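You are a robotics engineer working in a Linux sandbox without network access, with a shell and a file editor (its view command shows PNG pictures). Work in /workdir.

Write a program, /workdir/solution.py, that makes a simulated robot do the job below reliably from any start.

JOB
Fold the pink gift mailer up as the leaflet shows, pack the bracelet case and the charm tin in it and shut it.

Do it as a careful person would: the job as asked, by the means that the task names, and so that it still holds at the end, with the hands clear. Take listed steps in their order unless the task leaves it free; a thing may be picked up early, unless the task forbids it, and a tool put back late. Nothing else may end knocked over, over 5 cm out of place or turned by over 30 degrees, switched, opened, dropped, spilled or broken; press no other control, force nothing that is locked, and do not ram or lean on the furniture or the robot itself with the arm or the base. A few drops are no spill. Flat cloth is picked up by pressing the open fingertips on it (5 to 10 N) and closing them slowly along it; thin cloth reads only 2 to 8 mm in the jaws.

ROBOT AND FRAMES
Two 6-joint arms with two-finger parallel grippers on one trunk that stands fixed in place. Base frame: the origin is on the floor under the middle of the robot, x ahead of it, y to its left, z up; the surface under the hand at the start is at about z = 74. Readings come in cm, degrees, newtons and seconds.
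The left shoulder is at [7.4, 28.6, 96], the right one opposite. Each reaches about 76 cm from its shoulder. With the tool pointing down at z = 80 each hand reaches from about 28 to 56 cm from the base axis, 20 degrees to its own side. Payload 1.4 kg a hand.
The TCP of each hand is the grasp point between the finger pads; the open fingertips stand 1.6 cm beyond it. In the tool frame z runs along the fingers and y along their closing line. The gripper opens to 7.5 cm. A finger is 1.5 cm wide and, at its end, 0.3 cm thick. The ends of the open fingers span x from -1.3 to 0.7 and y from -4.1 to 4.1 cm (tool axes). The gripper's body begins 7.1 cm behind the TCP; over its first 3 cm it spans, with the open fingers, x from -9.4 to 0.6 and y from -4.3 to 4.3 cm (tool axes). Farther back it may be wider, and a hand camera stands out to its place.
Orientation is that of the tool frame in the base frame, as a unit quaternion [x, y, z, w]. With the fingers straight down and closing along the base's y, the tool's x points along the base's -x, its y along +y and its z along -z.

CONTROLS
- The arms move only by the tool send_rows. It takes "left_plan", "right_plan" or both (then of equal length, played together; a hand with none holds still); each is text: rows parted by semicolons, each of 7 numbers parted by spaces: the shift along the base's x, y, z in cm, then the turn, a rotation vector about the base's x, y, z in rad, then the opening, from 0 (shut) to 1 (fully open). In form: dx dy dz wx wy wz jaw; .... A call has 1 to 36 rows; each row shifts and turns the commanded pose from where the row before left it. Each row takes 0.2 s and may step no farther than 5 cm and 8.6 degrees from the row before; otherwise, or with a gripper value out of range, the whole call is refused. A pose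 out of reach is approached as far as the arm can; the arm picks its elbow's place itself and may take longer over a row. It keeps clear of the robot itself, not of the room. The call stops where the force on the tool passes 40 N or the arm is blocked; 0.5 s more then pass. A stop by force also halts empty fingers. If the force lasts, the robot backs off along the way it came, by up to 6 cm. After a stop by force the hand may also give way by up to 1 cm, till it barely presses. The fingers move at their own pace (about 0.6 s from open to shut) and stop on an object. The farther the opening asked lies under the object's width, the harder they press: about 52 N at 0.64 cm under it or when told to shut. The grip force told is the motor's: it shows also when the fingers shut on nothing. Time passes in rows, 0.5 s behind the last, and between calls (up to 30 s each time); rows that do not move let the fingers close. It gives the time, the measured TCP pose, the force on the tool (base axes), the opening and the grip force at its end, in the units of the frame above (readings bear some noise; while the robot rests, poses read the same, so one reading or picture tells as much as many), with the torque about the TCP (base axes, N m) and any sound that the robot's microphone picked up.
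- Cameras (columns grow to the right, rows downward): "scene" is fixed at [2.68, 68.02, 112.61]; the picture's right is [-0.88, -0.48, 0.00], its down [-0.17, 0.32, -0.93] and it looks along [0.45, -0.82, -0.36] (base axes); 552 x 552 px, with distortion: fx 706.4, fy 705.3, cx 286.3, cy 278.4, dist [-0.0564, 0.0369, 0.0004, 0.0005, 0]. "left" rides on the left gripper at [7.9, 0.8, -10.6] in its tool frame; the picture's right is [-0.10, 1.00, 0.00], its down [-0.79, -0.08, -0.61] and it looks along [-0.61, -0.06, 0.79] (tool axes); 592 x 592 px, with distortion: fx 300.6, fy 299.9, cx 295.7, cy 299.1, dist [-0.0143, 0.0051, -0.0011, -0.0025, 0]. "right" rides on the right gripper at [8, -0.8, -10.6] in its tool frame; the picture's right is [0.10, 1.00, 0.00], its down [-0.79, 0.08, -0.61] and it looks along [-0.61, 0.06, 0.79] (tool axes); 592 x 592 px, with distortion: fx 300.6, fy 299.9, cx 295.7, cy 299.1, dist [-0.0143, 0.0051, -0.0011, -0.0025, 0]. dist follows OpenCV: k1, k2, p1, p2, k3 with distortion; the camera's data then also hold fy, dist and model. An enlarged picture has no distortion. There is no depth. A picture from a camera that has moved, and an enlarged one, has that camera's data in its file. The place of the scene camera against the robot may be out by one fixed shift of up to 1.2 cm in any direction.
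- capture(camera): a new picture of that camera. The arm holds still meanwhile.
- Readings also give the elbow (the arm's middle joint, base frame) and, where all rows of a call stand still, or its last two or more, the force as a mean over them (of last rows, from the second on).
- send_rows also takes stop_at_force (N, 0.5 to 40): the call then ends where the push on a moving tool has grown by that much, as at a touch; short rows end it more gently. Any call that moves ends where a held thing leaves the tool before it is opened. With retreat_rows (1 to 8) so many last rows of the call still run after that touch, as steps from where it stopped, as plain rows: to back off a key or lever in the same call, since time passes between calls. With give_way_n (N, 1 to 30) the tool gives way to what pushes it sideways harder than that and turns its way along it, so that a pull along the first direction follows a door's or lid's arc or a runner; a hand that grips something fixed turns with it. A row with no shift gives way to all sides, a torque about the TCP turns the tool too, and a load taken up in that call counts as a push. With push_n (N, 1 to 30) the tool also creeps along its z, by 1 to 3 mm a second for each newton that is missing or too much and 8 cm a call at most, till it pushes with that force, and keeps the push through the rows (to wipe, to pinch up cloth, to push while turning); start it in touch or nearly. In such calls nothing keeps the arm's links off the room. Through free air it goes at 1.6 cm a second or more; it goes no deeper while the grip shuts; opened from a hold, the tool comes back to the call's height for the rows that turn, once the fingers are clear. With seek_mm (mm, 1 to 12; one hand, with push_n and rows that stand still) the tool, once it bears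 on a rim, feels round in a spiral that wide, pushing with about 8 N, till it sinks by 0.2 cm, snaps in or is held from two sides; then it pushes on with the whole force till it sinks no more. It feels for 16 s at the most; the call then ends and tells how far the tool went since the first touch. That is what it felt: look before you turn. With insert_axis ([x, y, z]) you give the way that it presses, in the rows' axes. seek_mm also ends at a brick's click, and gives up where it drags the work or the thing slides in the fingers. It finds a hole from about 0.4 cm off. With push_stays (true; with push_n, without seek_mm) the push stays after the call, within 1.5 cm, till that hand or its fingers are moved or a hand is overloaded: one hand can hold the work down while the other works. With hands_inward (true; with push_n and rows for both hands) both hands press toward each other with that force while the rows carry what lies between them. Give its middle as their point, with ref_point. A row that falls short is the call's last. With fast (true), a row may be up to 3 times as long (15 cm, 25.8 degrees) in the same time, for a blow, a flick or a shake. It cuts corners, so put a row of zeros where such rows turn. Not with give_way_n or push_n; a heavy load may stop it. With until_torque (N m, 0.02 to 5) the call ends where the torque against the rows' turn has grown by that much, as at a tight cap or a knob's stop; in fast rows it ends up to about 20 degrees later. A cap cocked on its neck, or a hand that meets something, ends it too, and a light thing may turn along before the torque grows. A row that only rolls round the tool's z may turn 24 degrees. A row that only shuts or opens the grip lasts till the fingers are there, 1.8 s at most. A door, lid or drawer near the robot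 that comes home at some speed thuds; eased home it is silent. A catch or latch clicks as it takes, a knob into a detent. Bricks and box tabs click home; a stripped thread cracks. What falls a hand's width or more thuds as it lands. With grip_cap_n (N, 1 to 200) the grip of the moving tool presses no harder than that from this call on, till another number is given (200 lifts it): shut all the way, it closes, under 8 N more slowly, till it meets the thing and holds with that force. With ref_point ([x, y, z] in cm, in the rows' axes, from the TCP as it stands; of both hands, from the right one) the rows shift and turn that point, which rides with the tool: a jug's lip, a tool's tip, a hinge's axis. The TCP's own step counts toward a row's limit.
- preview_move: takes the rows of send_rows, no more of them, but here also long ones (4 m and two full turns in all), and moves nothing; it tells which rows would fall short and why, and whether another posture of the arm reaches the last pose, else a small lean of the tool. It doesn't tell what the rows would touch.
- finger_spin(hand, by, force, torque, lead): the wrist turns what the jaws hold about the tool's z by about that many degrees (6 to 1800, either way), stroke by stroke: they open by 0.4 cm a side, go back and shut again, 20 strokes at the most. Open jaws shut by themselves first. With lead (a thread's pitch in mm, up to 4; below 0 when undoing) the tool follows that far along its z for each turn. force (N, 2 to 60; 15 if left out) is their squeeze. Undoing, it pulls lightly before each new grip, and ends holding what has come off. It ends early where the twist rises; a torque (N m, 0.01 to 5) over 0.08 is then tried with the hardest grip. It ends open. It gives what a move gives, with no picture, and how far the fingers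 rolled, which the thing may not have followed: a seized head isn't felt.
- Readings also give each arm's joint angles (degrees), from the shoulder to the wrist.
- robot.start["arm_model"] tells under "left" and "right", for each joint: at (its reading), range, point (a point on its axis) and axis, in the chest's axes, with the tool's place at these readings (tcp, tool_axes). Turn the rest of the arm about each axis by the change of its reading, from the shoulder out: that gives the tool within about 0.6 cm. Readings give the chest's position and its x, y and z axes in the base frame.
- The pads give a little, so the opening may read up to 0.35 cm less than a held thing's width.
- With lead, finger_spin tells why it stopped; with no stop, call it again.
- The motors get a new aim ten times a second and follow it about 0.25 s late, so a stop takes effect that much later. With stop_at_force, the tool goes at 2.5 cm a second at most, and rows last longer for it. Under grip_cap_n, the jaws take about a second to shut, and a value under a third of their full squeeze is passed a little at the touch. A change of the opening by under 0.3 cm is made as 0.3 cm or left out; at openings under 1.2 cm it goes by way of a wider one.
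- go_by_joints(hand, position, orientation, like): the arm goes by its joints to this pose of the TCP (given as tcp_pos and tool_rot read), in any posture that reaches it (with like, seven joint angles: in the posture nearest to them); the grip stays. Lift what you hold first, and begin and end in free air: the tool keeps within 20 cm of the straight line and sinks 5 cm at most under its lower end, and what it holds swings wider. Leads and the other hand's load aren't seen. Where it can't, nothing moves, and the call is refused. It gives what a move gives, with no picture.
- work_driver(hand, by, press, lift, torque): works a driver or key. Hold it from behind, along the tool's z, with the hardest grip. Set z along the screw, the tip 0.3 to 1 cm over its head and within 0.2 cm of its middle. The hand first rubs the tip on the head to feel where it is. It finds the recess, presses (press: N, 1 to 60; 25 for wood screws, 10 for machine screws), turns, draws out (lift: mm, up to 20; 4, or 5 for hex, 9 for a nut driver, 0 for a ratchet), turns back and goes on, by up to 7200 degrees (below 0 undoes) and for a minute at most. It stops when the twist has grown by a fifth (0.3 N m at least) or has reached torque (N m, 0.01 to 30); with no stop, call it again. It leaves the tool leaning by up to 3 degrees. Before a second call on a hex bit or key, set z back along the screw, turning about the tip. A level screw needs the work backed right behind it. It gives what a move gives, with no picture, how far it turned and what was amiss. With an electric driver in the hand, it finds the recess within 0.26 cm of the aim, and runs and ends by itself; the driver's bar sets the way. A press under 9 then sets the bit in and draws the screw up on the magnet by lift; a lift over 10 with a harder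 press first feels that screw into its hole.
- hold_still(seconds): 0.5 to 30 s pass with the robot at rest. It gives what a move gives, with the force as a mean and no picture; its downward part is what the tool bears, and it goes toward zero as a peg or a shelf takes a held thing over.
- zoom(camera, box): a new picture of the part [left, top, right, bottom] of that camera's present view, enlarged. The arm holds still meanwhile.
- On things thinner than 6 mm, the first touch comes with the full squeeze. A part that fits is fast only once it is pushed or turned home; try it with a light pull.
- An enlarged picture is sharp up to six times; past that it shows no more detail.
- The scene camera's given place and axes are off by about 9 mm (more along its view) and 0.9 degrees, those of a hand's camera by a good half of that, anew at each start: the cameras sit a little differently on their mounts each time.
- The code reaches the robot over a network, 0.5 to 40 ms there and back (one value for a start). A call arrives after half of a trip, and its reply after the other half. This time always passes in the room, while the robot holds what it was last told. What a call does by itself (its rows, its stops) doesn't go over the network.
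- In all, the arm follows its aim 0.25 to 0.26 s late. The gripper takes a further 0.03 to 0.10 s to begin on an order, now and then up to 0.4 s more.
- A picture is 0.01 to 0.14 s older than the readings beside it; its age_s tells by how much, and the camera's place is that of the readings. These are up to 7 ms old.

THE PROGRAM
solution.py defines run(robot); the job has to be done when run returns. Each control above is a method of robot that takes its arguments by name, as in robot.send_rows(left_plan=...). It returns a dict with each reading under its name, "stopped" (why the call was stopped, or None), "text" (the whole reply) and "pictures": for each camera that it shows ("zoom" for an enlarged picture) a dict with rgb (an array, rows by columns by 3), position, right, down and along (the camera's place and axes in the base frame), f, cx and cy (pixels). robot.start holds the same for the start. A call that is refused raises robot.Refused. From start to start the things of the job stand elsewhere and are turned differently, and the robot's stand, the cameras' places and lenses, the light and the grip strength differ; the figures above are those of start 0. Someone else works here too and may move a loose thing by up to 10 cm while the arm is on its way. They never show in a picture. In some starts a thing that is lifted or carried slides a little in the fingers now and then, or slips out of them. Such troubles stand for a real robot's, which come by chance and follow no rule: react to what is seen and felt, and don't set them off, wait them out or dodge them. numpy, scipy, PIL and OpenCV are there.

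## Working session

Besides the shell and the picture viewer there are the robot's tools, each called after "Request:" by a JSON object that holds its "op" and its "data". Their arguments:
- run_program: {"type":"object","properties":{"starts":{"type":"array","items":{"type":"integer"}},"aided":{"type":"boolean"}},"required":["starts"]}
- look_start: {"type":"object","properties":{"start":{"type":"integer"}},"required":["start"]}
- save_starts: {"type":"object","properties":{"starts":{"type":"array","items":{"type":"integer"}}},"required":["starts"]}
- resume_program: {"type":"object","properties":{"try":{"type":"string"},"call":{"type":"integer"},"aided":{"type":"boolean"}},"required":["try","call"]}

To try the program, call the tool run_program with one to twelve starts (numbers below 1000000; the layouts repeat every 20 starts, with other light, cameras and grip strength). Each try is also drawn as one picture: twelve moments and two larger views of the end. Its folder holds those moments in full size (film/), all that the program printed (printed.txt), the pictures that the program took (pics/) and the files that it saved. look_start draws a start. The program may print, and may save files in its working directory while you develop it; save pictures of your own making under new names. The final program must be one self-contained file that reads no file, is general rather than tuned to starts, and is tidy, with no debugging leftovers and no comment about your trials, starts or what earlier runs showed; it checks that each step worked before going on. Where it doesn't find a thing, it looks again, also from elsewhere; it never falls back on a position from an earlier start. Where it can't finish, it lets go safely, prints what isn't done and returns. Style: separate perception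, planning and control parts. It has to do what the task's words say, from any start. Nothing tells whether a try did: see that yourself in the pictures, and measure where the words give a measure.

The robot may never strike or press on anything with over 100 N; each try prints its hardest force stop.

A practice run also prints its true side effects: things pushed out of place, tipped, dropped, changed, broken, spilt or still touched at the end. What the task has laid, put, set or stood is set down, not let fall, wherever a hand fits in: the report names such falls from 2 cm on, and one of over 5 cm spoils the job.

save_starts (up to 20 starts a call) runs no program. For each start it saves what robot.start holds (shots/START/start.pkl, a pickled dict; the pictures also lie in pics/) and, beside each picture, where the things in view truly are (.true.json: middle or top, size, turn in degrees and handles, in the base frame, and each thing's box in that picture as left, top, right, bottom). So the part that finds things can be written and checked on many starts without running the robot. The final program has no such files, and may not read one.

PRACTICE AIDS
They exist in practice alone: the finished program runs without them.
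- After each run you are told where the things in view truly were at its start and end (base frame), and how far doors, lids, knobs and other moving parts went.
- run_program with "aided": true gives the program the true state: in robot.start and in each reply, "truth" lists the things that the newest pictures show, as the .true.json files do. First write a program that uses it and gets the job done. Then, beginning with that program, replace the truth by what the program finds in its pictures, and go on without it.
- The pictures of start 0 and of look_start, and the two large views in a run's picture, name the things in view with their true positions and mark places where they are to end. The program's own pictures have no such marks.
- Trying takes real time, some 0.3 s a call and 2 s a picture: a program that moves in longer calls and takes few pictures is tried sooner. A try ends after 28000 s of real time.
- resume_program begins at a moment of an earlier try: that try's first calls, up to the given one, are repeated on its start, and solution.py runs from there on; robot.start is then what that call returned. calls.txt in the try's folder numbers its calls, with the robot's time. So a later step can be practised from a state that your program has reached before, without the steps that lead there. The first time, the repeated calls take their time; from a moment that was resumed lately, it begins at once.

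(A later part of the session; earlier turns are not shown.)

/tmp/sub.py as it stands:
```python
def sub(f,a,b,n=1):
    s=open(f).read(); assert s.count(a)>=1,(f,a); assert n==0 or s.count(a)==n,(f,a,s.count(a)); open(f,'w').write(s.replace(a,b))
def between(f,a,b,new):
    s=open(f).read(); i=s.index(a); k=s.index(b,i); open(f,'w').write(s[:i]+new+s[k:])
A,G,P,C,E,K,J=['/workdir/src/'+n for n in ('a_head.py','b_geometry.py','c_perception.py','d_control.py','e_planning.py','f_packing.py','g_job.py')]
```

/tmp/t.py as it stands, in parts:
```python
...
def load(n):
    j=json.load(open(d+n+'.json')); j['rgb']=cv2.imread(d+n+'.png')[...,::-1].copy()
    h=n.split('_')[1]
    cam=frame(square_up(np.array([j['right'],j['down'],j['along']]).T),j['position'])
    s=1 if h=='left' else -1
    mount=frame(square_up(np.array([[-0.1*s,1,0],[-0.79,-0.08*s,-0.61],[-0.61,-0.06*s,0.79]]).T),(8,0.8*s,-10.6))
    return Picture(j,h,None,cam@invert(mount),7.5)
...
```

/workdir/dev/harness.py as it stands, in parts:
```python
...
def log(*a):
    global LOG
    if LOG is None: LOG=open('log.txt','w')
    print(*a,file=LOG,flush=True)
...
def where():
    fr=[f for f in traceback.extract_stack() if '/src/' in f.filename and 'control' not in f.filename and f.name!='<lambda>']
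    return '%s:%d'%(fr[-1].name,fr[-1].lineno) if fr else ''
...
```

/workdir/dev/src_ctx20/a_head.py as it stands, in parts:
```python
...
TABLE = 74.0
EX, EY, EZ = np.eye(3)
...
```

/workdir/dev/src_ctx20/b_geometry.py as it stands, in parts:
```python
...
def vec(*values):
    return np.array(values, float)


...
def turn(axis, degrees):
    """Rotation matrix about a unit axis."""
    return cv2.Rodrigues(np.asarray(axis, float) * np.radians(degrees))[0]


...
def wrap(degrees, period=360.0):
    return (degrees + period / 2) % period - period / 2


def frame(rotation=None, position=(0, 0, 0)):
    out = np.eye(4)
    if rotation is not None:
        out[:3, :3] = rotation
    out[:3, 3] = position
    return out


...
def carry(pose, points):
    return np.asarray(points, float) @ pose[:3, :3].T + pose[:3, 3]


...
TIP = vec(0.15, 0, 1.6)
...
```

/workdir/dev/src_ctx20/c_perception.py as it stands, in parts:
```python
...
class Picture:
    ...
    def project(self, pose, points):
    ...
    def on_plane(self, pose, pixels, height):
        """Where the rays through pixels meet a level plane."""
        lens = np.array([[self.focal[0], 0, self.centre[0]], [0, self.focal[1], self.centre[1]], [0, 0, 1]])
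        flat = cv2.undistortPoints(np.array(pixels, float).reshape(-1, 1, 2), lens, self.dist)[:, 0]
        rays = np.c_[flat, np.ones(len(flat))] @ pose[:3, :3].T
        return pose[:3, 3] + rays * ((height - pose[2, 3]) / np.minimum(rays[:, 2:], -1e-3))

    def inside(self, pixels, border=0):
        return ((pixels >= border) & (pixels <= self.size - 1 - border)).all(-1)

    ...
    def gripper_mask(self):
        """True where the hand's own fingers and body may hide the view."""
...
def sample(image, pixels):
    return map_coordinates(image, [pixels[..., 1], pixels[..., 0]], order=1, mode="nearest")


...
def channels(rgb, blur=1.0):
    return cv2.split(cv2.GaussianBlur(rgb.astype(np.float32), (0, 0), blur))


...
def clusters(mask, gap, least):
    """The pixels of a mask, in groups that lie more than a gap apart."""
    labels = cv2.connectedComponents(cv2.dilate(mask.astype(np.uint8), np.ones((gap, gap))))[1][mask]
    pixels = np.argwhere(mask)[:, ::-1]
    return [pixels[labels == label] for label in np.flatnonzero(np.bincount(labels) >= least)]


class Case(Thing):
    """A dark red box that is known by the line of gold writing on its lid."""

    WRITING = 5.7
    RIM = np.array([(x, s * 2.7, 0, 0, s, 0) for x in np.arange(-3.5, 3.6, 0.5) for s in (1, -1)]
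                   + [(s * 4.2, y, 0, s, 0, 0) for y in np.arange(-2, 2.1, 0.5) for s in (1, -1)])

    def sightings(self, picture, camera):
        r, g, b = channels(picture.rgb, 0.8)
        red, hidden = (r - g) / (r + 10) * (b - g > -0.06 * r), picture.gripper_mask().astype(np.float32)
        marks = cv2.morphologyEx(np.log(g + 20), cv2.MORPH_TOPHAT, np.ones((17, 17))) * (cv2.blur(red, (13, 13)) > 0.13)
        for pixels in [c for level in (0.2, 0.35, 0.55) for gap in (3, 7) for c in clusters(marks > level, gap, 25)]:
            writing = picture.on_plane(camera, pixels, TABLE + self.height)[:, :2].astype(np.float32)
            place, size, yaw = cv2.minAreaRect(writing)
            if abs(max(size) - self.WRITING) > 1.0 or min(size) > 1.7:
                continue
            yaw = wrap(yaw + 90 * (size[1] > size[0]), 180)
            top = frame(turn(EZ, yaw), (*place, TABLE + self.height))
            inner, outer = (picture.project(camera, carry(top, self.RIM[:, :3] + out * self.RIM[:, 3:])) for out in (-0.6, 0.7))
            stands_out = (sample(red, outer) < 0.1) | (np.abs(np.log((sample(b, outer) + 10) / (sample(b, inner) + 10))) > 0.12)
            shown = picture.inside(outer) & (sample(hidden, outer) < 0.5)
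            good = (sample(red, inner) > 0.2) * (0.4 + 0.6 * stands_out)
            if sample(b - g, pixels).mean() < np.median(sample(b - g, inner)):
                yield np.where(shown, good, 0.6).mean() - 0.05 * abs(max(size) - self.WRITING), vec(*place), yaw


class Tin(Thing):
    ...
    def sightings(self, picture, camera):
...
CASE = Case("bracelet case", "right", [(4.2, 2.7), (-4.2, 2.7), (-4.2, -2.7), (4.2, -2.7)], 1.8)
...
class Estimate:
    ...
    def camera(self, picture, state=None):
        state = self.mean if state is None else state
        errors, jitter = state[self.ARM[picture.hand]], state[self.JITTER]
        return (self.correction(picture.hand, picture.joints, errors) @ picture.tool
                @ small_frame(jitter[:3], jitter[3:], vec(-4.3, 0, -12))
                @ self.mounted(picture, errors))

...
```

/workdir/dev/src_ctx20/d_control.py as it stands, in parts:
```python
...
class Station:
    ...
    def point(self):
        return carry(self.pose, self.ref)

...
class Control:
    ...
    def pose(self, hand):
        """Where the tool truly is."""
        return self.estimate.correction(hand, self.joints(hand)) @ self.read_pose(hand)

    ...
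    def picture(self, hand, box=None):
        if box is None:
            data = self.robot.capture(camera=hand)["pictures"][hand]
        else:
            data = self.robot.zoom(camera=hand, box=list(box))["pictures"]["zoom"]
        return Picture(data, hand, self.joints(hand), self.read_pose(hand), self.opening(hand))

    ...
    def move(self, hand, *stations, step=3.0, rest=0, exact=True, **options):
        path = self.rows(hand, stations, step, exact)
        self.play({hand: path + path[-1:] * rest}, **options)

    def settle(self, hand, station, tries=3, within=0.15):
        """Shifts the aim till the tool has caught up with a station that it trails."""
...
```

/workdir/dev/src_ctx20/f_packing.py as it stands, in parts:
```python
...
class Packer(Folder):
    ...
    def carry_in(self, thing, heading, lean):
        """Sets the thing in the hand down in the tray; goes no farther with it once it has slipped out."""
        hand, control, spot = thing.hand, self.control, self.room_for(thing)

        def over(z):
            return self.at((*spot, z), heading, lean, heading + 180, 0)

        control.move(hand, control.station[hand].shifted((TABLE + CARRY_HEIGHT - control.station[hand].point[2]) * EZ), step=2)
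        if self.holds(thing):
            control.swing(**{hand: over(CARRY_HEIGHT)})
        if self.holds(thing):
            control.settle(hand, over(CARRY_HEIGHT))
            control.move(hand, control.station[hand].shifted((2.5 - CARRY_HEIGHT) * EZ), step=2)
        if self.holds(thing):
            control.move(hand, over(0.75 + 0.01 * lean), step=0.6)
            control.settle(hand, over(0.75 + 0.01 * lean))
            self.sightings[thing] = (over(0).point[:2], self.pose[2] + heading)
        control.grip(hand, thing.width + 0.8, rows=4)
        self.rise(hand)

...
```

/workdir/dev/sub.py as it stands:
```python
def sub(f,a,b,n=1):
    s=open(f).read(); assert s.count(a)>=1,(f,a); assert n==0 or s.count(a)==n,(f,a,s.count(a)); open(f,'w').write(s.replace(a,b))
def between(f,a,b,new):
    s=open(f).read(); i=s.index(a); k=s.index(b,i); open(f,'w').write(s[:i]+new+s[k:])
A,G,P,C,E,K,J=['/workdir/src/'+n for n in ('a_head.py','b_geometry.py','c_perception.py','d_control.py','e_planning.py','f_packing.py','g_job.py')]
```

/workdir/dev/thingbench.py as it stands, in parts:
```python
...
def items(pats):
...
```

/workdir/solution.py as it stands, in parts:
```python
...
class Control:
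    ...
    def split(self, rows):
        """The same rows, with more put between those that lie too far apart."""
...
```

```bash
cd /workdir; cat > dev/casefeat.py <<'E'
import sys; sys.path.insert(0,'/workdir/dev')
from harness import *
def feats(self,picture,camera):
    r, g, b = channels(picture.rgb, 0.8)
    red, hidden = (r - g) / (r + 10) * (b - g > -0.06 * r), picture.gripper_mask().astype(np.float32)
    marks = cv2.morphologyEx(np.log(g + 20), cv2.MORPH_TOPHAT, np.ones((17, 17))) * (cv2.blur(red, (13, 13)) > 0.13)
    for pixels in [c for level in (0.2, 0.35, 0.55) for gap in (3, 7) for c in clusters(marks > level, gap, 25)]:
        writing = picture.on_plane(camera, pixels, TABLE + self.height)[:, :2].astype(np.float32)
        place, size, yaw = cv2.minAreaRect(writing)
        if abs(max(size) - self.WRITING) > 1.0 or min(size) > 1.7: continue
        yaw = wrap(yaw + 90 * (size[1] > size[0]), 180)
        top = frame(turn(EZ, yaw), (*place, TABLE + self.height))
        inner, outer = (picture.project(camera, carry(top, self.RIM[:, :3] + out * self.RIM[:, 3:])) for out in (-0.6, 0.7))
        stands_out = (sample(red, outer) < 0.1) | (np.abs(np.log((sample(b, outer) + 10) / (sample(b, inner) + 10))) > 0.12)
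        shown = picture.inside(outer) & (sample(hidden, outer) < 0.5)
        good = (sample(red, inner) > 0.2) * (0.4 + 0.6 * stands_out)
        if sample(b - g, pixels).mean() < np.median(sample(b - g, inner)):
            sc=np.where(shown, good, 0.6).mean() - 0.05 * abs(max(size) - self.WRITING)
            gold=(np.median(sample((b-g)/(r+10),inner))-sample((b-g)/(r+10),pixels).mean())
            gold2=-sample((b-g)/(g+10),pixels).mean()+np.median(sample((b-g)/(g+10),inner))
            sides=[np.median(sample(np.log(b+10),picture.project(camera,carry(top,np.array([(x,s*1.3,0) for x in np.arange(-3,3.1,.5)]))))) for s in (1,-1)]
            yield dict(sc=sc,place=vec(*place),yaw=yaw,w=min(size),l=max(size),gold=gold,gold2=gold2,sym=abs(sides[0]-sides[1]),mark=sample(marks,pixels).mean(),d=np.linalg.norm(camera[:3,3]-(*place,TABLE)))
if __name__=='__main__':
    out=[]
    fs=sorted(glob.glob('runs/*/thing_*.pkl'))[int(sys.argv[1])::2]
    for f in fs:
        try: d=pickle.load(open(f,'rb'))
        except Exception as e: continue
        if CASE.name not in d['T'] or CASE.name not in d['names']: continue
        t=d['T'][CASE.name]
        for k,(p,cam) in enumerate(d['views']):
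            for x in feats(CASE,p,cam):
                if np.linalg.norm(x['place'])<90: out.append(x|dict(f=f,k=k,n=len(d['views']),err=np.linalg.norm(x['place']-t['centre'][:2]),z=t['centre'][2],where=d['where']))
    pickle.dump(out,open('/tmp/cf%s.pkl'%sys.argv[1],'wb'))
E
time (python3 dev/casefeat.py 0 & python3 dev/casefeat.py 1; wait)
cat > /tmp/u.py <<'E'
import pickle,numpy as np
np.set_printoptions(precision=2,suppress=True,linewidth=200)
R=pickle.load(open('/tmp/cf0.pkl','rb'))+pickle.load(open('/tmp/cf1.pkl','rb'))
R=[x for x in R if x['sc']>0.7]
close=[x for x in R if x['n']==1]
for name,S in (('close true',[x for x in close if x['err']<1.5]),('close false',[x for x in close if x['err']>2]),('survey true',[x for x in R if x['n']>1 and x['err']<4.5]),('survey false',[x for x in R if x['n']>1 and x['err']>=4.5])):
    print(name,len(S))
    if S:
        for k in ('sc','w','l','gold','gold2','sym','mark','d'): print('  ',k,np.percentile([x[k] for x in S],[0,1,5,50,95,99,100]))
E
python3 /tmp/u.py
```

```text
close true 1988
   sc [0.82 0.84 0.89 0.99 1.   1.   1.  ]
   w [0.53 0.57 0.61 0.71 0.85 0.91 1.08]
   l [5.51 5.66 5.73 5.89 6.05 6.1  6.2 ]
   gold [0.07 0.1  0.12 0.18 0.22 0.23 0.24]
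   gold2 [0.09 0.15 0.18 0.3  0.4  0.43 0.46]
   sym [0.   0.   0.01 0.16 0.42 0.6  0.71]
   mark [0.51 0.57 0.63 0.8  0.96 1.   1.03]
   d [17.3  17.46 18.16 28.72 30.33 31.36 36.5 ]
close false 66
   sc [0.71 0.71 0.72 0.91 0.99 0.99 0.99]
   w [0.18 0.19 0.21 0.72 1.67 1.68 1.68]
   l [4.75 4.78 5.23 6.03 6.52 6.58 6.66]
   gold [0.   0.   0.01 0.15 0.21 0.22 0.22]
   gold2 [0.01 0.01 0.03 0.23 0.37 0.38 0.38]
   sym [0.   0.   0.01 0.23 0.62 0.86 1.11]
   mark [0.25 0.29 0.43 0.73 0.96 1.   1.  ]
   d [18.69 18.69 18.69 28.45 32.03 32.66 32.68]
survey true 1036
   sc [0.7  0.72 0.76 0.95 1.   1.   1.  ]
   w [0.27 0.36 0.46 0.69 0.95 1.19 1.42]
   l [4.73 4.87 5.23 5.8  6.04 6.17 6.5 ]
   gold [0.   0.05 0.08 0.12 0.17 0.19 0.2 ]
   gold2 [0.01 0.07 0.12 0.19 0.28 0.32 0.33]
   sym [0.   0.   0.   0.05 0.19 0.35 0.93]
   mark [0.39 0.43 0.48 0.65 0.8  0.87 0.89]
   d [29.75 29.92 30.48 38.02 61.89 66.2  73.52]
survey false 0
real	0m24.111s
user	0m34.651s
sys	0m3.341s
```

```bash
cd /workdir; cat >> /tmp/u.py <<'E'
print()
seen=set()
for x in close:
    if x['err']>1.5:
        key=(x['f'],round(x['place'][0]),round(x['place'][1]))
        if key in seen: continue
        seen.add(key)
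        best=max([y['sc'] for y in close if y['f']==x['f'] and y['err']<1.5],default=0)
        print(x['f'][5:],x['where'],'err%.1f sc%.2f (true %.2f) w%.2f l%.1f gold%.2f %.2f sym%.2f mark%.2f'%(x['err'],x['sc'],best,x['w'],x['l'],x['gold'],x['gold2'],x['sym'],x['mark']))
E
python3 /tmp/u.py | sed -n '/^$/,$p'; cat >> /tmp/t.py <<'E'
print('====')
from casefeat import feats
for n in ('806_right','808_right','810_right'):
  p=load(n)
  for x in feats(CASE,p,p.pose): print(n,{k:np.round(v,2).tolist() for k,v in x.items()})
E
python3 /tmp/t.py | sed -n '/====/,$p'
```

```text
063_start12/thing_688.pkl find_thing:56 err1.9 sc0.98 (true 0.00) w0.83 l6.0 gold0.20 0.36 sym0.58 mark0.75
063_start12/thing_688.pkl find_thing:56 err5.0 sc0.82 (true 0.00) w1.07 l5.5 gold0.09 0.18 sym0.56 mark0.55
064_start7/thing_982.pkl find_thing:56 err4.8 sc0.98 (true 0.00) w0.68 l5.3 gold0.20 0.33 sym0.39 mark0.79
065_start0/thing_760.pkl slide_thing:84 err1.5 sc0.92 (true 0.00) w0.82 l6.1 gold0.17 0.27 sym0.29 mark0.76
065_start8/thing_640.pkl find_thing:56 err3.6 sc0.79 (true 0.99) w1.00 l6.1 gold0.05 0.12 sym0.55 mark0.77
070_start21/thing_204.pkl find_thing:56 err1.5 sc0.99 (true 0.00) w0.81 l5.9 gold0.16 0.31 sym0.10 mark0.76
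070_start21/thing_645.pkl find_thing:56 err1.5 sc0.99 (true 0.00) w0.78 l5.9 gold0.13 0.25 sym0.04 mark0.66
070_start21/thing_669.pkl find_thing:56 err2.6 sc0.97 (true 0.00) w0.82 l6.3 gold0.18 0.36 sym0.06 mark0.82
075_start121/thing_207.pkl find_thing:56 err1.6 sc0.99 (true 0.00) w0.80 l5.9 gold0.15 0.24 sym0.10 mark0.69
075_start121/thing_793.pkl find_thing:56 err4.3 sc0.91 (true 0.00) w0.86 l6.5 gold0.16 0.26 sym0.27 mark0.71
075_start121/thing_793.pkl find_thing:56 err8.9 sc0.72 (true 0.00) w1.67 l4.8 gold0.01 0.03 sym0.40 mark0.68
075_start121/thing_797.pkl find_thing:56 err2.7 sc0.91 (true 0.00) w0.79 l6.2 gold0.14 0.21 sym0.18 mark0.66
075_start132/thing_823.pkl find_thing:56 err1.7 sc0.97 (true 0.00) w0.85 l6.1 gold0.18 0.31 sym0.07 mark0.82
077_start141/thing_199.pkl find_thing:56 err1.5 sc0.99 (true 0.00) w0.79 l5.9 gold0.16 0.25 sym0.09 mark0.76
077_start141/thing_675.pkl find_thing:56 err1.5 sc0.99 (true 0.99) w0.76 l5.9 gold0.13 0.18 sym0.05 mark0.66
085_start151/thing_991.pkl find_thing:56 err2.7 sc0.75 (true 0.95) w0.24 l6.3 gold0.11 0.21 sym0.61 mark0.70
085_start154/thing_823.pkl find_thing:56 err4.6 sc0.72 (true 0.89) w1.50 l6.5 gold0.01 0.03 sym0.08 mark0.65
091_start212/thing_654.pkl find_thing:57 err1.9 sc0.99 (true 0.00) w0.82 l6.0 gold0.18 0.29 sym0.51 mark0.74
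091_start214/thing_797.pkl find_thing:57 err3.5 sc0.87 (true 0.99) w0.22 l6.5 gold0.11 0.23 sym0.39 mark0.78
098_start217/thing_964.pkl find_thing:57 err3.4 sc0.87 (true 0.99) w0.18 l6.3 gold0.04 0.09 sym0.31 mark0.52
100_start312/thing_627.pkl find_thing:57 err1.7 sc0.98 (true 0.00) w0.80 l6.0 gold0.20 0.37 sym0.45 mark0.81
100_start314/thing_841.pkl find_thing:57 err3.3 sc0.90 (true 0.99) w0.21 l6.2 gold0.03 0.09 sym0.16 mark0.71
064_start7/thing_984.pkl find_thing:56 err3.7 sc0.84 (true 0.89) w0.76 l4.8 gold0.04 0.12 sym0.25 mark0.31
065_start0/thing_737.pkl slide_thing:84 err1.6 sc0.99 (true 0.00) w0.71 l5.5 gold0.14 0.23 sym0.37 mark0.70
065_start2/thing_844.pkl find_thing:56 err3.6 sc0.72 (true 0.94) w0.32 l5.8 gold0.07 0.20 sym0.72 mark0.55
070_start21/thing_220.pkl find_thing:56 err1.6 sc0.99 (true 0.00) w0.77 l5.8 gold0.11 0.23 sym0.05 mark0.63
070_start21/thing_671.pkl find_thing:56 err6.3 sc0.80 (true 0.99) w1.67 l6.3 gold0.03 0.08 sym0.24 mark0.49
075_start121/thing_224.pkl find_thing:56 err1.5 sc0.99 (true 0.00) w0.77 l5.9 gold0.12 0.19 sym0.14 mark0.62
075_start124/thing_772.pkl find_thing:56 err5.4 sc0.78 (true 0.84) w1.42 l4.8 gold0.02 0.07 sym0.15 mark0.64
075_start124/thing_772.pkl find_thing:56 err5.3 sc0.79 (true 0.84) w1.58 l6.2 gold0.02 0.05 sym0.09 mark0.63
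075_start128/thing_681.pkl find_thing:56 err5.3 sc0.80 (true 0.91) w1.41 l5.8 gold0.02 0.05 sym0.06 mark0.60
075_start132/thing_821.pkl find_thing:56 err5.2 sc0.98 (true 0.00) w0.72 l5.3 gold0.19 0.31 sym0.00 mark0.86
075_start132/thing_821.pkl find_thing:56 err4.4 sc0.83 (true 0.00) w1.68 l5.4 gold0.01 0.04 sym0.23 mark0.46
077_start140/thing_722.pkl take:187 err3.5 sc0.99 (true 0.00) w0.75 l6.0 gold0.15 0.26 sym0.12 mark0.74
077_start141/thing_216.pkl find_thing:56 err1.5 sc0.99 (true 0.00) w0.78 l5.8 gold0.12 0.18 sym0.02 mark0.65
077_start142/thing_810.pkl find_thing:56 err4.2 sc0.87 (true 0.87) w0.20 l5.3 gold0.06 0.17 sym0.62 mark0.48
077_start146/thing_763.pkl find_thing:56 err2.3 sc0.75 (true 0.83) w0.21 l6.7 gold0.03 0.11 sym0.45 mark0.76
077_start149/thing_830.pkl find_thing:56 err5.5 sc0.74 (true 0.97) w1.64 l6.2 gold0.03 0.06 sym0.31 mark0.40
091_start201/thing_648.pkl find_thing:57 err1.5 sc0.98 (true 0.00) w0.81 l6.0 gold0.12 0.20 sym0.10 mark0.58
091_start201/thing_670.pkl find_thing:57 err2.4 sc0.84 (true 0.97) w0.24 l6.5 gold0.04 0.12 sym0.47 mark0.70
101_start311/thing_1025.pkl find_thing:57 err3.6 sc0.82 (true 0.99) w1.46 l5.4 gold0.02 0.05 sym1.11 mark0.25
101_start316/thing_728.pkl find_thing:57 err5.5 sc0.71 (true 0.99) w1.30 l5.7 gold0.00 0.01 sym0.27 mark0.43
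====
806_right {'sc': 0.94, 'place': [40.86, 8.21], 'yaw': -87.29, 'w': 0.87, 'l': 6.07, 'gold': 0.17000000178813934, 'gold2': 0.25999999046325684, 'sym': 0.27000001072883606, 'mark': 0.7099999785423279, 'd': 30.24}
806_right {'sc': 0.94, 'place': [40.86, 8.21], 'yaw': -87.29, 'w': 0.87, 'l': 6.07, 'gold': 0.17000000178813934, 'gold2': 0.25999999046325684, 'sym': 0.27000001072883606, 'mark': 0.7099999785423279, 'd': 30.24}
806_right {'sc': 0.95, 'place': [40.82, 8.23], 'yaw': -87.37, 'w': 0.78, 'l': 6.02, 'gold': 0.18000000715255737, 'gold2': 0.2800000011920929, 'sym': 0.2800000011920929, 'mark': 0.7799999713897705, 'd': 30.24}
806_right {'sc': 0.95, 'place': [40.82, 8.23], 'yaw': -87.37, 'w': 0.78, 'l': 6.02, 'gold': 0.18000000715255737, 'gold2': 0.2800000011920929, 'sym': 0.2800000011920929, 'mark': 0.7799999713897705, 'd': 30.24}
806_right {'sc': 0.95, 'place': [40.82, 8.21], 'yaw': -87.25, 'w': 0.63, 'l': 5.87, 'gold': 0.20000000298023224, 'gold2': 0.28999999165534973, 'sym': 0.2800000011920929, 'mark': 0.8500000238418579, 'd': 30.24}
806_right {'sc': 0.95, 'place': [40.82, 8.21], 'yaw': -87.25, 'w': 0.63, 'l': 5.87, 'gold': 0.20000000298023224, 'gold2': 0.28999999165534973, 'sym': 0.2800000011920929, 'mark': 0.8500000238418579, 'd': 30.24}
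808_right {'sc': 0.89, 'place': [40.94, 8.2], 'yaw': -88.0, 'w': 0.87, 'l': 6.09, 'gold': 0.1899999976158142, 'gold2': 0.3100000023841858, 'sym': 0.5899999737739563, 'mark': 0.7300000190734863, 'd': 31.61}
808_right {'sc': 0.57, 'place': [80.22, -8.54], 'yaw': -38.59, 'w': 1.16, 'l': 6.13, 'gold': -0.019999999552965164, 'gold2': -0.009999999776482582, 'sym': 1.100000023841858, 'mark': 0.5099999904632568, 'd': 58.77}
808_right {'sc': 0.49, 'place': [45.43, 0.95], 'yaw': -1.52, 'w': 0.85, 'l': 6.53, 'gold': -0.0, 'gold2': -0.019999999552965164, 'sym': 1.1399999856948853, 'mark': 0.36000001430511475, 'd': 32.77}
808_right {'sc': 0.89, 'place': [40.94, 8.2], 'yaw': -88.0, 'w': 0.87, 'l': 6.09, 'gold': 0.1899999976158142, 'gold2': 0.3100000023841858, 'sym': 0.5899999737739563, 'mark': 0.7300000190734863, 'd': 31.61}
808_right {'sc': 0.89, 'place': [40.92, 8.21], 'yaw': -88.09, 'w': 0.78, 'l': 5.99, 'gold': 0.20000000298023224, 'gold2': 0.3199999928474426, 'sym': 0.5899999737739563, 'mark': 0.800000011920929, 'd': 31.61}
808_right {'sc': 0.58, 'place': [80.2, -8.43], 'yaw': -38.59, 'w': 1.01, 'l': 5.25, 'gold': -0.019999999552965164, 'gold2': -0.009999999776482582, 'sym': 1.3200000524520874, 'mark': 0.5899999737739563, 'd': 58.74}
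808_right {'sc': 0.89, 'place': [40.92, 8.21], 'yaw': -88.09, 'w': 0.78, 'l': 5.99, 'gold': 0.20000000298023224, 'gold2': 0.3199999928474426, 'sym': 0.5899999737739563, 'mark': 0.800000011920929, 'd': 31.61}
808_right {'sc': 0.86, 'place': [40.92, 8.19], 'yaw': -88.38, 'w': 0.69, 'l': 5.84, 'gold': 0.20999999344348907, 'gold2': 0.33000001311302185, 'sym': 0.5899999737739563, 'mark': 0.8700000047683716, 'd': 31.6}
808_right {'sc': 0.86, 'place': [40.92, 8.19], 'yaw': -88.38, 'w': 0.69, 'l': 5.84, 'gold': 0.20999999344348907, 'gold2': 0.33000001311302185, 'sym': 0.5899999737739563, 'mark': 0.8700000047683716, 'd': 31.6}
810_right {'sc': 0.85, 'place': [40.91, 8.36], 'yaw': -87.12, 'w': 0.9, 'l': 6.13, 'gold': 0.20000000298023224, 'gold2': 0.3400000035762787, 'sym': 0.5, 'mark': 0.7699999809265137, 'd': 29.2}
810_right {'sc': 0.86, 'place': [37.92, 8.16], 'yaw': -87.0, 'w': 0.23, 'l': 6.23, 'gold': 0.07000000029802322, 'gold2': 0.17000000178813934, 'sym': 0.46000000834465027, 'mark': 0.5, 'd': 28.46}
810_right {'sc': 0.87, 'place': [40.9, 8.35], 'yaw': -86.8, 'w': 0.82, 'l': 6.04, 'gold': 0.20999999344348907, 'gold2': 0.3499999940395355, 'sym': 0.49000000953674316, 'mark': 0.8399999737739563, 'd': 29.2}
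810_right {'sc': 0.87, 'place': [40.9, 8.35], 'yaw': -86.8, 'w': 0.82, 'l': 6.04, 'gold': 0.20999999344348907, 'gold2': 0.3499999940395355, 'sym': 0.49000000953674316, 'mark': 0.8399999737739563, 'd': 29.2}
810_right {'sc': 0.87, 'place': [40.88, 8.35], 'yaw': -86.98, 'w': 0.69, 'l': 5.96, 'gold': 0.2199999988079071, 'gold2': 0.36000001430511475, 'sym': 0.49000000953674316, 'mark': 0.9200000166893005, 'd': 29.19}
810_right {'sc': 0.87, 'place': [40.88, 8.35], 'yaw': -86.98, 'w': 0.69, 'l': 5.96, 'gold': 0.2199999988079071, 'gold2': 0.36000001430511475, 'sym': 0.49000000953674316, 'mark': 0.9200000166893005, 'd': 29.19}
```

```bash
cd /workdir; cat > /tmp/u2.py <<'E'
import pickle,numpy as np
from collections import defaultdict
R=pickle.load(open('/tmp/cf0.pkl','rb'))+pickle.load(open('/tmp/cf1.pkl','rb'))
for kw,free in ((0,0),(0.4,0),(0.6,0.1),(0.8,0.15)):
    G=defaultdict(list)
    for x in R: G[x['f'],x['k']].append((x['sc']-kw*max(abs(x['w']-0.7)-free,0),x))
    lost=0;n=0;marg=[];tr=[]
    for key,L in G.items():
        ref=max(L,key=lambda a:a[1]['sc']+a[1]['gold2'])[1]
        if ref['sc']<0.78 or ref['gold2']<0.09: continue
        t=max(s for s,x in L if np.linalg.norm(x['place']-ref['place'])<1.0); f=max([s for s,x in L if np.linalg.norm(x['place']-ref['place'])>=1.5],default=0)
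        n+=1; lost+=t<=0.78; marg.append((round(t-f,2),round(f,2))); tr.append(t)
    print(kw,free,n,'lost',lost,[(float(a),float(b)) for a,b in sorted(marg)[:6]],'max false',max(m[1] for m in marg))
E
python3 /tmp/u2.py
```

```text
0 0 535 lost 0 [(0.0, 0.87), (0.04, 0.84), (0.05, 0.79), (0.08, 0.75), (0.09, 0.9), (0.11, 0.8)] max false 0.9
0.4 0 535 lost 6 [(0.06, 0.82), (0.17, 0.67), (0.23, 0.59), (0.24, 0.63), (0.25, 0.56), (0.26, 0.54)] max false 0.82
0.6 0.1 535 lost 1 [(0.04, 0.84), (0.21, 0.63), (0.22, 0.67), (0.24, 0.6), (0.25, 0.57), (0.28, 0.57)] max false 0.84
0.8 0.15 535 lost 1 [(0.04, 0.84), (0.22, 0.67), (0.24, 0.6), (0.25, 0.57), (0.25, 0.59), (0.3, 0.51)] max false 0.84
```

```bash
cd /workdir; python3 - <<'E'
import sys; sys.path.insert(0,'dev')
from sub import *
sub(P,"    WRITING = 5.7\n","    WRITING = (5.7, 0.7)        # its length and the height of its letters\n")
sub(P,"""            if abs(max(size) - self.WRITING) > 1.0 or min(size) > 1.7:
                continue
""","""            too_long, too_high = max(size) - self.WRITING[0], min(size) - self.WRITING[1]
            if max(abs(too_long), too_high) > 1.0:
                continue
""")
sub(P,"- 0.05 * abs(max(size) - self.WRITING), vec(*place), yaw","- 0.05 * abs(too_long) - too_high ** 2, vec(*place), yaw")
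sub(K,"""            control.move(hand, over(0.75 + 0.01 * lean), step=0.6)
            control.settle(hand, over(0.75 + 0.01 * lean))
""","""            self.lower(hand, over(0.75 + 0.01 * lean), over(0.75 + 0.01 * lean))
""") if False else None
sub(K,"""            control.move(hand, over(0.75 + 0.01 * lean), step=0.6)
            control.settle(hand, over(0.75 + 0.01 * lean))
            self.sightings[thing] = (over(0).point[:2], self.pose[2] + heading)
""","""            low = over(0.75 + 0.01 * lean)
            control.move(hand, low, step=0.6)
            if carry(control.pose(hand), TIP)[2] < low.point[2] + 0.9:
                control.settle(hand, low)
            self.sightings[thing] = (low.point[:2], self.pose[2] + heading)
""")
E
grep -n WRITING src/*.py; sed -i "s/self.WRITING/5.7/g" dev/casefeat.py; python3 /tmp/t.py | sed -n '/----/,/====/p'
grep -h "carry_in" runs/10[01]_start*/log.txt | awk '{print}' | sed -n 1,40p | cut -c1-130
```

```text
src/c_perception.py:333:    WRITING = (5.7, 0.7)        # its length and the height of its letters
src/c_perception.py:344:            too_long, too_high = max(size) - self.WRITING[0], min(size) - self.WRITING[1]
----
0 [((41, 8, -90), 0.87), ((38, 8, -90), 0.64)]
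1 [((40, 7, -80), 0.98), ((37, 6, -80), 0.64)]
2 [((43, 9, -90), 0.9), ((39, 9, -90), 0.59)]
3 [((38, 9, -80), 0.97), ((36, 8, -80), 0.63)]
4 [((40, 6, -80), 0.98), ((38, 6, -80), 0.64), ((32, 53, 90), 0.19)]
5 [((42, 10, -90), 0.85), ((43, 10, -90), 0.78), ((39, 10, -90), 0.57)]
6 [((41, 10, 90), 0.92), ((38, 10, -90), 0.63), ((38, 10, 90), 0.52)]
7 [((40, 8, -90), 0.99), ((37, 8, -90), 0.63)]
8 [((40, 7, -90), 0.98), ((40, 7, -80), 0.98), ((37, 7, -90), 0.63)]
9 [((41, 10, -90), 0.8), ((38, 10, -90), 0.6)]
10 [((42, 9, 90), 0.84), ((39, 9, 90), 0.55)]
11 [((40, 7, -90), 0.98), ((37, 7, -90), 0.64)]
====
  #876 carry_in:211  r[-2.8 -45.2 8.9] lag[0.3 -0.4 0.1] F[-0. 0. -4.] w5.26 g20 | 
  #877 carry_in:213  r[2.9 -0.3 9.4] lag[0.1 -0.1 0.6] F[-8. -7. -1.] w5.26 g20 | 
  #878 carry_in:215  r[2.6 -0.3 9. ] lag[-0.1 -0.1 0.6] F[-0. -1. 2.] w5.26 g20 | 
  #879 carry_in:215  r[2.7 -0.3 8.6] lag[-0.2 -0.2 0.4] F[-7. -7. -0.] w5.26 g20 | 
  #880 carry_in:215  r[2.8 -0.2 8.7] lag[-0.1 -0.2 0.4] F[-7. -7. -0.] w5.26 g20 | 
  #881 carry_in:216  r[2.7 -0.2 2.4] lag[-0.2 -0.2 0.4] F[-2. -2. 2.] w5.26 g21 | 
  #882 carry_in:218  r[2.6 -0.4 1.5] lag[-0.2 -0.2 0.5] F[-0. 0. 2.] w5.26 g20 | 
  #883 carry_in:219  r[2.6 -0.3 1. ] lag[-0.3 -0.2 0.4] F[-6. -7. 3.] w5.26 g20 | 
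  #884 carry_in:219  r[2.9 -0.1 1. ] lag[-0.2 -0.1 0.4] F[-8. -6. 3.] w5.26 g20 | 
  #885 carry_in:221  r[3. -0.2 0.9] lag[-0. -0.2 0.4] F[-6. -6. 2.] w6.26 g0 | 
  #903 carry_in:211  l[-7.5 33.8 8.7] lag[0.5 0.2 -0.1] F[0. -0. -4.] w4.90 g22 | 
  #904 carry_in:213  l[-3.5 -0.2 8.8] lag[0.1 0. -0. ] F[-5. 4. 0.] w4.90 g22 | 
  #905 carry_in:216  l[-3.9 0. 2.6] lag[-0.3 0.2 0.1] F[-1. 0. 2.] w4.90 g21 | 
  #906 carry_in:218  l[-3.8 -0.1 1.1] lag[-0.2 0.1 0.2] F[-0. -0. 3.] w4.90 g21 | 
  #907 carry_in:219  l[-3.6 -0.2 0.8] lag[-0.1 0.2 0.1] F[-4. 3. 2.] w4.90 g21 | 
  #908 carry_in:221  l[-3.6 -0.1 0.8] lag[-0.1 0.2 0.1] F[-2. 1. 2.] w5.80 g0 | 
  #611 carry_in:211  r[4.7 -53.3 8.6] lag[0. -0.3 -0.2] F[1. -0. -4.] w5.27 g22 | 
  #612 carry_in:213  r[2.8 -0.3 9. ] lag[0. -0.1 0.2] F[-8. -8. -1.] w5.27 g21 | 
  #613 carry_in:215  r[2.8 -0.3 8.9] lag[-0. -0.2 0.2] F[1. 1. 2.] w5.27 g21 | 
  #614 carry_in:215  r[2.8 -0.2 8.9] lag[-0. -0.2 0.3] F[-8. -9. -2.] w5.27 g21 | 
  #615 carry_in:216  r[2.4 -0.4 2.7] lag[-0.4 -0.4 0.4] F[-1. -1. 2.] w5.27 g22 | 
  #616 carry_in:218  r[2.6 -0.4 1.4] lag[-0.2 -0.2 0.4] F[-1. 0. 2.] w5.27 g22 | 
  #617 carry_in:219  r[3. -0.1 1. ] lag[0.1 -0. 0.3] F[-9. -8. 1.] w5.27 g22 | 
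  #618 carry_in:219  r[2.8 -0.2 0.7] lag[-0. -0.1 0.1] F[4. 4. -1.] w5.27 g22 | 
  #619 carry_in:219  r[2.8 -0.3 0.7] lag[0.1 -0.1 -0.1] F[2. 1. -2.] w5.27 g22 | 
  #620 carry_in:221  r[2.8 -0.3 0.7] lag[0. -0.1 -0.1] F[-0. -0. -2.] w6.26 g0 | 
  #638 carry_in:211  l[0.9 35.7 8.5] lag[0.5 0.1 -0.3] F[0. 1. -3.] w4.84 g21 | 
  #639 carry_in:213  l[-3.4 -0.3 8.7] lag[0.2 -0.1 -0.1] F[2. -1. -3.] w4.84 g21 | 
  #640 carry_in:215  l[-3.4 -0.3 8.8] lag[0.4 -0.1 -0.1] F[6. -3. -3.] w4.84 g22 | 
  #641 carry_in:215  l[-3.7 -0.2 8.8] lag[0.2 -0.1 -0.1] F[6. -3. -2.] w4.84 g21 | 
  #642 carry_in:216  l[-4.1 0.1 2.8] lag[-0.1 0.2 0.2] F[-0. 1. 3.] w4.84 g22 | 
  #643 carry_in:218  l[-3.7 -0.1 1. ] lag[-0.1 0.1 0.1] F[-2. 1. 2.] w4.84 g21 | 
  #644 carry_in:221  l[-3.5 -0.1 0.9] lag[0.1 0.1 0. ] F[-1. 1. 3.] w5.84 g0 | 
  #784 carry_in:211  r[3.1 -60.5 8.7] lag[0.2 -0.2 -0.1] F[0. 0. -3.] w5.27 g20 | 
  #785 carry_in:213  r[3. 0.1 8.9] lag[0.2 0.3 0.1] F[-8. -6. -1.] w5.27 g20 | 
  #786 carry_in:215  r[2.6 -0.4 8.5] lag[-0.1 0.1 -0.2] F[7. 7. -2.] w5.27 g21 | 
  #787 carry_in:215  r[2.9 -0.1 8.9] lag[0. 0.3 -0. ] F[-4. -4. -2.] w5.27 g20 | 
  #788 carry_in:215  r[2.8 -0.2 8.9] lag[0. 0.2 0.1] F[3. 4. 0.] w5.27 g20 | 
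  #789 carry_in:216  r[2.6 -0.5 2.8] lag[-0.2 -0.1 0.3] F[-1. 0. 2.] w5.27 g20 | 
  #790 carry_in:218  r[2.8 -0.2 1.4] lag[-0. -0. 0.4] F[-0. -1. 2.] w5.27 g20 | 
```

```bash
cd /workdir; python3 - <<'E'
import re,glob,numpy as np
v=[]
for f in glob.glob('runs/09*/log.txt')+glob.glob('runs/10*/log.txt'):
    prev=None
    for l in open(f):
        m=re.search(r'carry_in:(\d+) +([lr])\[(.*?)\] lag\[(.*?)\]',l)
        if m:
            z=float(m[3].split()[2])
            if prev is not None and 2<prev<3.6 and z<prev-0.3: v.append((z,float(m[4].split()[2]),f))
            prev=z
        else: prev=None
print(len(v),np.percentile([x[1] for x in v],[0,50,95,100]),sorted(v)[-4:])
E
cat src/*.py > solution.py; python3 -c "import solution"; rm -rf __pycache__; awk 'length>140' solution.py | wc -l
```

```text
62 [-0.1  0.3  0.5  0.6] [(1.5, 0.5, 'runs/101_start316/log.txt'), (1.5, 0.5, 'runs/104_start419/log.txt'), (1.5, 0.6, 'runs/091_start202/log.txt'), (1.6, 0.6, 'runs/098_start215/log.txt')]
0
```

Request:
{"op": "run_program", "data": {"starts": [500,501,502,503,504,505,506,507,508,509]}}

```text
start 500: the program ran to its end; ended at 1712 s after 1007 calls; force stops 0; side effects: none; picture: runs/111_start500/film.png
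truly, at the start (base frame, cm): pink gift mailer middle [41.2, -7.4, 74.1], turned 155.0 degrees; bracelet case middle [54.6, -49.3, 74.9], turned -121.0 degrees; pink gift mailer inside top [41.1, -7.6, 74.3], turned 155.0 degrees; charm tin middle [40.7, 23.3, 74.8], turned -142.0 degrees; pink gift mailer lid middle [32.5, -26.0, 74.1], turned to 0.0 degrees (shut 90.0, open 0.0); pink gift mailer back wall middle [36.7, -17.0, 74.1], turned to -0.0 degrees (shut 90.0, open 0.0); pink gift mailer left lid wing middle [41.8, -30.7, 74.1], turned to 0.0 degrees (shut 90.0, open 0.0); pink gift mailer left back ear middle [47.3, -21.6, 74.1], turned to 0.0 degrees (shut 90.0, open 0.0); pink gift mailer lid flap middle [28.5, -34.7, 74.1], turned to 0.0 degrees (shut 90.0, open 0.0); pink gift mailer right lid wing middle [23.0, -21.9, 74.1], turned to 0.0 degrees (shut 90.0, open 0.0); pink gift mailer right back ear middle [26.4, -11.9, 74.1], turned to 0.0 degrees (shut 90.0, open 0.0); pink gift mailer right front ear middle [35.1, 6.7, 74.1], turned to -0.0 degrees (shut 90.0, open 0.0); pink gift mailer left side middle [51.6, -12.3, 74.1], turned to -0.0 degrees (shut 90.0, open 0.0); pink gift mailer right side middle [30.8, -2.6, 74.1], turned to -0.0 degrees (shut 90.0, open 0.0); pink gift mailer front wall middle [45.6, 2.1, 74.1], turned to -0.0 degrees (shut 90.0, open 0.0); mailer leaflet middle [68.1, -18.6, 87.3], turned -101.0 degrees
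truly, at the end (base frame, cm): pink gift mailer middle [39.3, 6.4, 74.1], turned 179.0 degrees; pink gift mailer inside top [39.3, 6.2, 74.3], turned 179.0 degrees; pink gift mailer wall top middle [39.4, 13.7, 79.9], turned to 89.5 degrees (shut 90.0, open 0.0); pink gift mailer front wall middle [39.4, 14.0, 77.0], turned to 89.5 degrees (shut 90.0, open 0.0); pink gift mailer inner wall middle [39.4, 13.3, 77.0], turned to 89.7 degrees (shut 90.0, open 0.0); pink gift mailer lid flap middle [39.4, 12.9, 77.2], turned to 86.6 degrees (shut 90.0, open 0.0); pink gift mailer left front ear middle [45.2, 13.6, 77.0], turned to 89.6 degrees (shut 90.0, open 0.0); pink gift mailer right side middle [30.6, 6.6, 77.0], turned to 89.4 degrees (shut 90.0, open 0.0); pink gift mailer right lid wing middle [31.3, 6.1, 77.5], turned to 97.1 degrees (shut 90.0, open 0.0); pink gift mailer lid middle [39.3, 5.7, 79.7], turned to 93.2 degrees (shut 90.0, open 0.0); folding leaflet middle [65.3, 29.7, 87.3], turned 89.0 degrees; pink gift mailer left lid wing middle [47.2, 5.8, 77.5], turned to 95.6 degrees (shut 90.0, open 0.0); pink gift mailer right back ear middle [33.4, -0.8, 77.0], turned to 89.5 degrees (shut 90.0, open 0.0); pink gift mailer left side middle [47.9, 6.2, 77.0], turned to 89.4 degrees (shut 90.0, open 0.0); pink gift mailer back wall middle [39.1, -1.4, 77.0], turned to 87.9 degrees (shut 90.0, open 0.0); pink gift mailer left back ear middle [44.8, -1.1, 77.0], turned to 89.5 degrees (shut 90.0, open 0.0)
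truly, parts that move: pink gift mailer lid turns from 90 (shut) to 0 (open) degrees: 0 at the start, -0.7 to 93.2 on the way, 93.2 at the end; pink gift mailer back wall turns from 90 (shut) to 0 (open) degrees: -0 at the start, -1.6 to 90.5 on the way, 87.9 at the end; pink gift mailer left lid wing turns from 90 (shut) to 0 (open) degrees: 0 at the start, 0 to 162.3 on the way, 95.6 at the end; pink gift mailer left back ear turns from 90 (shut) to 0 (open) degrees: 0 at the start, -7.7 to 169 on the way, 89.5 at the end; pink gift mailer lid flap turns from 90 (shut) to 0 (open) degrees: 0 at the start, 0 to 114.4 on the way, 86.6 at the end; pink gift mailer right lid wing turns from 90 (shut) to 0 (open) degrees: 0 at the start, 0 to 163.5 on the way, 97.1 at the end; pink gift mailer right back ear turns from 90 (shut) to 0 (open) degrees: 0 at the start, -9 to 167.9 on the way, 89.5 at the end; pink gift mailer right front ear turns from 90 (shut) to 0 (open) degrees: -0 at the start, -9 to 158.8 on the way, 89.6 at the end
The mailer is folded, packed and shut.

start 501: the program ran to its end; ended at 1618 s after 906 calls; force stops 2, the hardest at 40 N; side effects: none; picture: runs/111_start501/film.png
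truly, at the start (base frame, cm): pink gift mailer middle [43.4, 15.3, 74.1], turned -151.0 degrees; bracelet case middle [40.1, -24.5, 74.9], turned -21.0 degrees; pink gift mailer inside top [43.5, 15.1, 74.3], turned -151.0 degrees; charm tin middle [55.4, 52.8, 74.8], turned -21.0 degrees; pink gift mailer wall top middle [36.7, 27.2, 74.1], turned to -0.0 degrees (shut 90.0, open 0.0); pink gift mailer inner wall middle [35.2, 30.0, 74.1], turned to -0.0 degrees (shut 90.0, open 0.0); pink gift mailer front wall middle [38.3, 24.5, 74.1], turned to -0.0 degrees (shut 90.0, open 0.0); pink gift mailer right front ear middle [28.4, 18.6, 74.1], turned to -0.0 degrees (shut 90.0, open 0.0); pink gift mailer left front ear middle [48.4, 29.8, 74.1], turned to -0.0 degrees (shut 90.0, open 0.0); pink gift mailer right side middle [33.4, 9.7, 74.1], turned to -0.0 degrees (shut 90.0, open 0.0); pink gift mailer left side middle [53.5, 20.9, 74.1], turned to -0.0 degrees (shut 90.0, open 0.0); pink gift mailer back wall middle [48.6, 6.1, 74.1], turned to -0.0 degrees (shut 90.0, open 0.0); pink gift mailer right back ear middle [38.4, 0.7, 74.1], turned to 0.0 degrees (shut 90.0, open 0.0); pink gift mailer left back ear middle [58.5, 11.9, 74.1], turned to 0.0 degrees (shut 90.0, open 0.0); pink gift mailer right lid wing middle [44.5, -8.0, 74.1], turned to 0.0 degrees (shut 90.0, open 0.0); pink gift mailer lid middle [53.4, -2.6, 74.1], turned to 0.0 degrees (shut 90.0, open 0.0)
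truly, at the end (base frame, cm): pink gift mailer middle [38.6, 4.9, 74.1], turned 178.0 degrees; pink gift mailer inside top [38.6, 4.7, 74.3], turned 178.0 degrees; pink gift mailer wall top middle [38.8, 12.2, 79.8], turned to 91.6 degrees (shut 90.0, open 0.0); pink gift mailer front wall middle [38.8, 12.5, 77.0], turned to 89.5 degrees (shut 90.0, open 0.0); pink gift mailer inner wall middle [38.8, 11.9, 77.0], turned to 88.3 degrees (shut 90.0, open 0.0); pink gift mailer lid flap middle [38.8, 11.4, 77.3], turned to 86.5 degrees (shut 90.0, open 0.0); pink gift mailer right side middle [29.9, 5.1, 77.0], turned to 89.4 degrees (shut 90.0, open 0.0); pink gift mailer right lid wing middle [30.4, 4.7, 77.6], turned to 90.5 degrees (shut 90.0, open 0.0); pink gift mailer lid middle [38.6, 4.2, 79.8], turned to 92.7 degrees (shut 90.0, open 0.0); pink gift mailer left lid wing middle [46.5, 4.2, 77.6], turned to 95.9 degrees (shut 90.0, open 0.0); pink gift mailer left side middle [47.3, 4.6, 77.0], turned to 89.4 degrees (shut 90.0, open 0.0); pink gift mailer right back ear middle [32.6, -2.3, 77.0], turned to 89.5 degrees (shut 90.0, open 0.0); pink gift mailer back wall middle [38.3, -2.9, 77.0], turned to 87.8 degrees (shut 90.0, open 0.0); pink gift mailer left back ear middle [44.1, -2.7, 77.0], turned to 89.5 degrees (shut 90.0, open 0.0)
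truly, parts that move: pink gift mailer wall top turns from 90 (shut) to 0 (open) degrees: -0 at the start, -0 to 92.1 on the way, 91.6 at the end; pink gift mailer inner wall turns from 90 (shut) to 0 (open) degrees: -0 at the start, -0.5 to 122.6 on the way, 88.3 at the end; pink gift mailer front wall turns from 90 (shut) to 0 (open) degrees: -0 at the start, -0.2 to 90.6 on the way, 89.5 at the end; pink gift mailer right front ear turns from 90 (shut) to 0 (open) degrees: -0 at the start, -5.6 to 166.6 on the way, 89.6 at the end; pink gift mailer left front ear turns from 90 (shut) to 0 (open) degrees: -0 at the start, -2.8 to 163.6 on the way, 89.6 at the end; pink gift mailer right side turns from 90 (shut) to 0 (open) degrees: -0 at the start, -0.4 to 137.5 on the way, 89.4 at the end; pink gift mailer left side turns from 90 (shut) to 0 (open) degrees: -0 at the start, -0 to 135.9 on the way, 89.4 at the end; pink gift mailer back wall turns from 90 (shut) to 0 (open) degrees: -0 at the start, -1.3 to 90.5 on the way, 87.8 at the end
Backing off: a move was cut short: stopped in row 3 (left hand): the force on the tool passed its limit at 40 N (the readings are from after the stop); the commanded pose is now the measured one.
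Backing off: a move was cut short: stopped in row 3 (right hand): the force on the tool passed its limit at 40 N (the readings are from after the stop); the commanded pose is now the measured one.
The mailer is folded, packed and shut.

start 502: the program ran to its end; ended at 1692 s after 994 calls; force stops 1, the hardest at 40 N; side effects: none; picture: runs/111_start502/film.png
truly, at the start (base frame, cm): pink gift mailer middle [33.1, -1.0, 74.1], turned -155.0 degrees; bracelet case middle [47.1, -41.9, 74.9], turned -172.0 degrees; pink gift mailer inside top [33.2, -1.2, 74.3], turned -155.0 degrees; charm tin middle [32.8, 29.1, 74.8], turned -162.0 degrees; pink gift mailer wall top middle [27.3, 11.4, 74.2], turned to -0.0 degrees (shut 90.0, open 0.0); pink gift mailer front wall middle [28.7, 8.5, 74.1], turned to 0.0 degrees (shut 90.0, open 0.0); pink gift mailer inner wall middle [26.0, 14.2, 74.2], turned to -0.0 degrees (shut 90.0, open 0.0); pink gift mailer left front ear middle [39.2, 13.1, 74.2], turned to -0.0 degrees (shut 90.0, open 0.0); pink gift mailer left side middle [43.6, 3.9, 74.1], turned to -0.0 degrees (shut 90.0, open 0.0); pink gift mailer right front ear middle [18.4, 3.3, 74.1], turned to -0.0 degrees (shut 90.0, open 0.0); pink gift mailer right back ear middle [27.1, -15.2, 74.1], turned to 0.0 degrees (shut 90.0, open 0.0); pink gift mailer right lid wing middle [32.6, -24.3, 74.2], turned to 0.0 degrees (shut 90.0, open 0.0); pink gift mailer right side middle [22.7, -5.9, 74.1], turned to 0.0 degrees (shut 90.0, open 0.0); pink gift mailer back wall middle [37.6, -10.6, 74.1], turned to 0.0 degrees (shut 90.0, open 0.0); pink gift mailer lid middle [41.9, -19.6, 74.2], turned to 0.0 degrees (shut 90.0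, open 0.0); pink gift mailer left back ear middle [47.9, -5.4, 74.1], turned to 0.0 degrees (shut 90.0, open 0.0)
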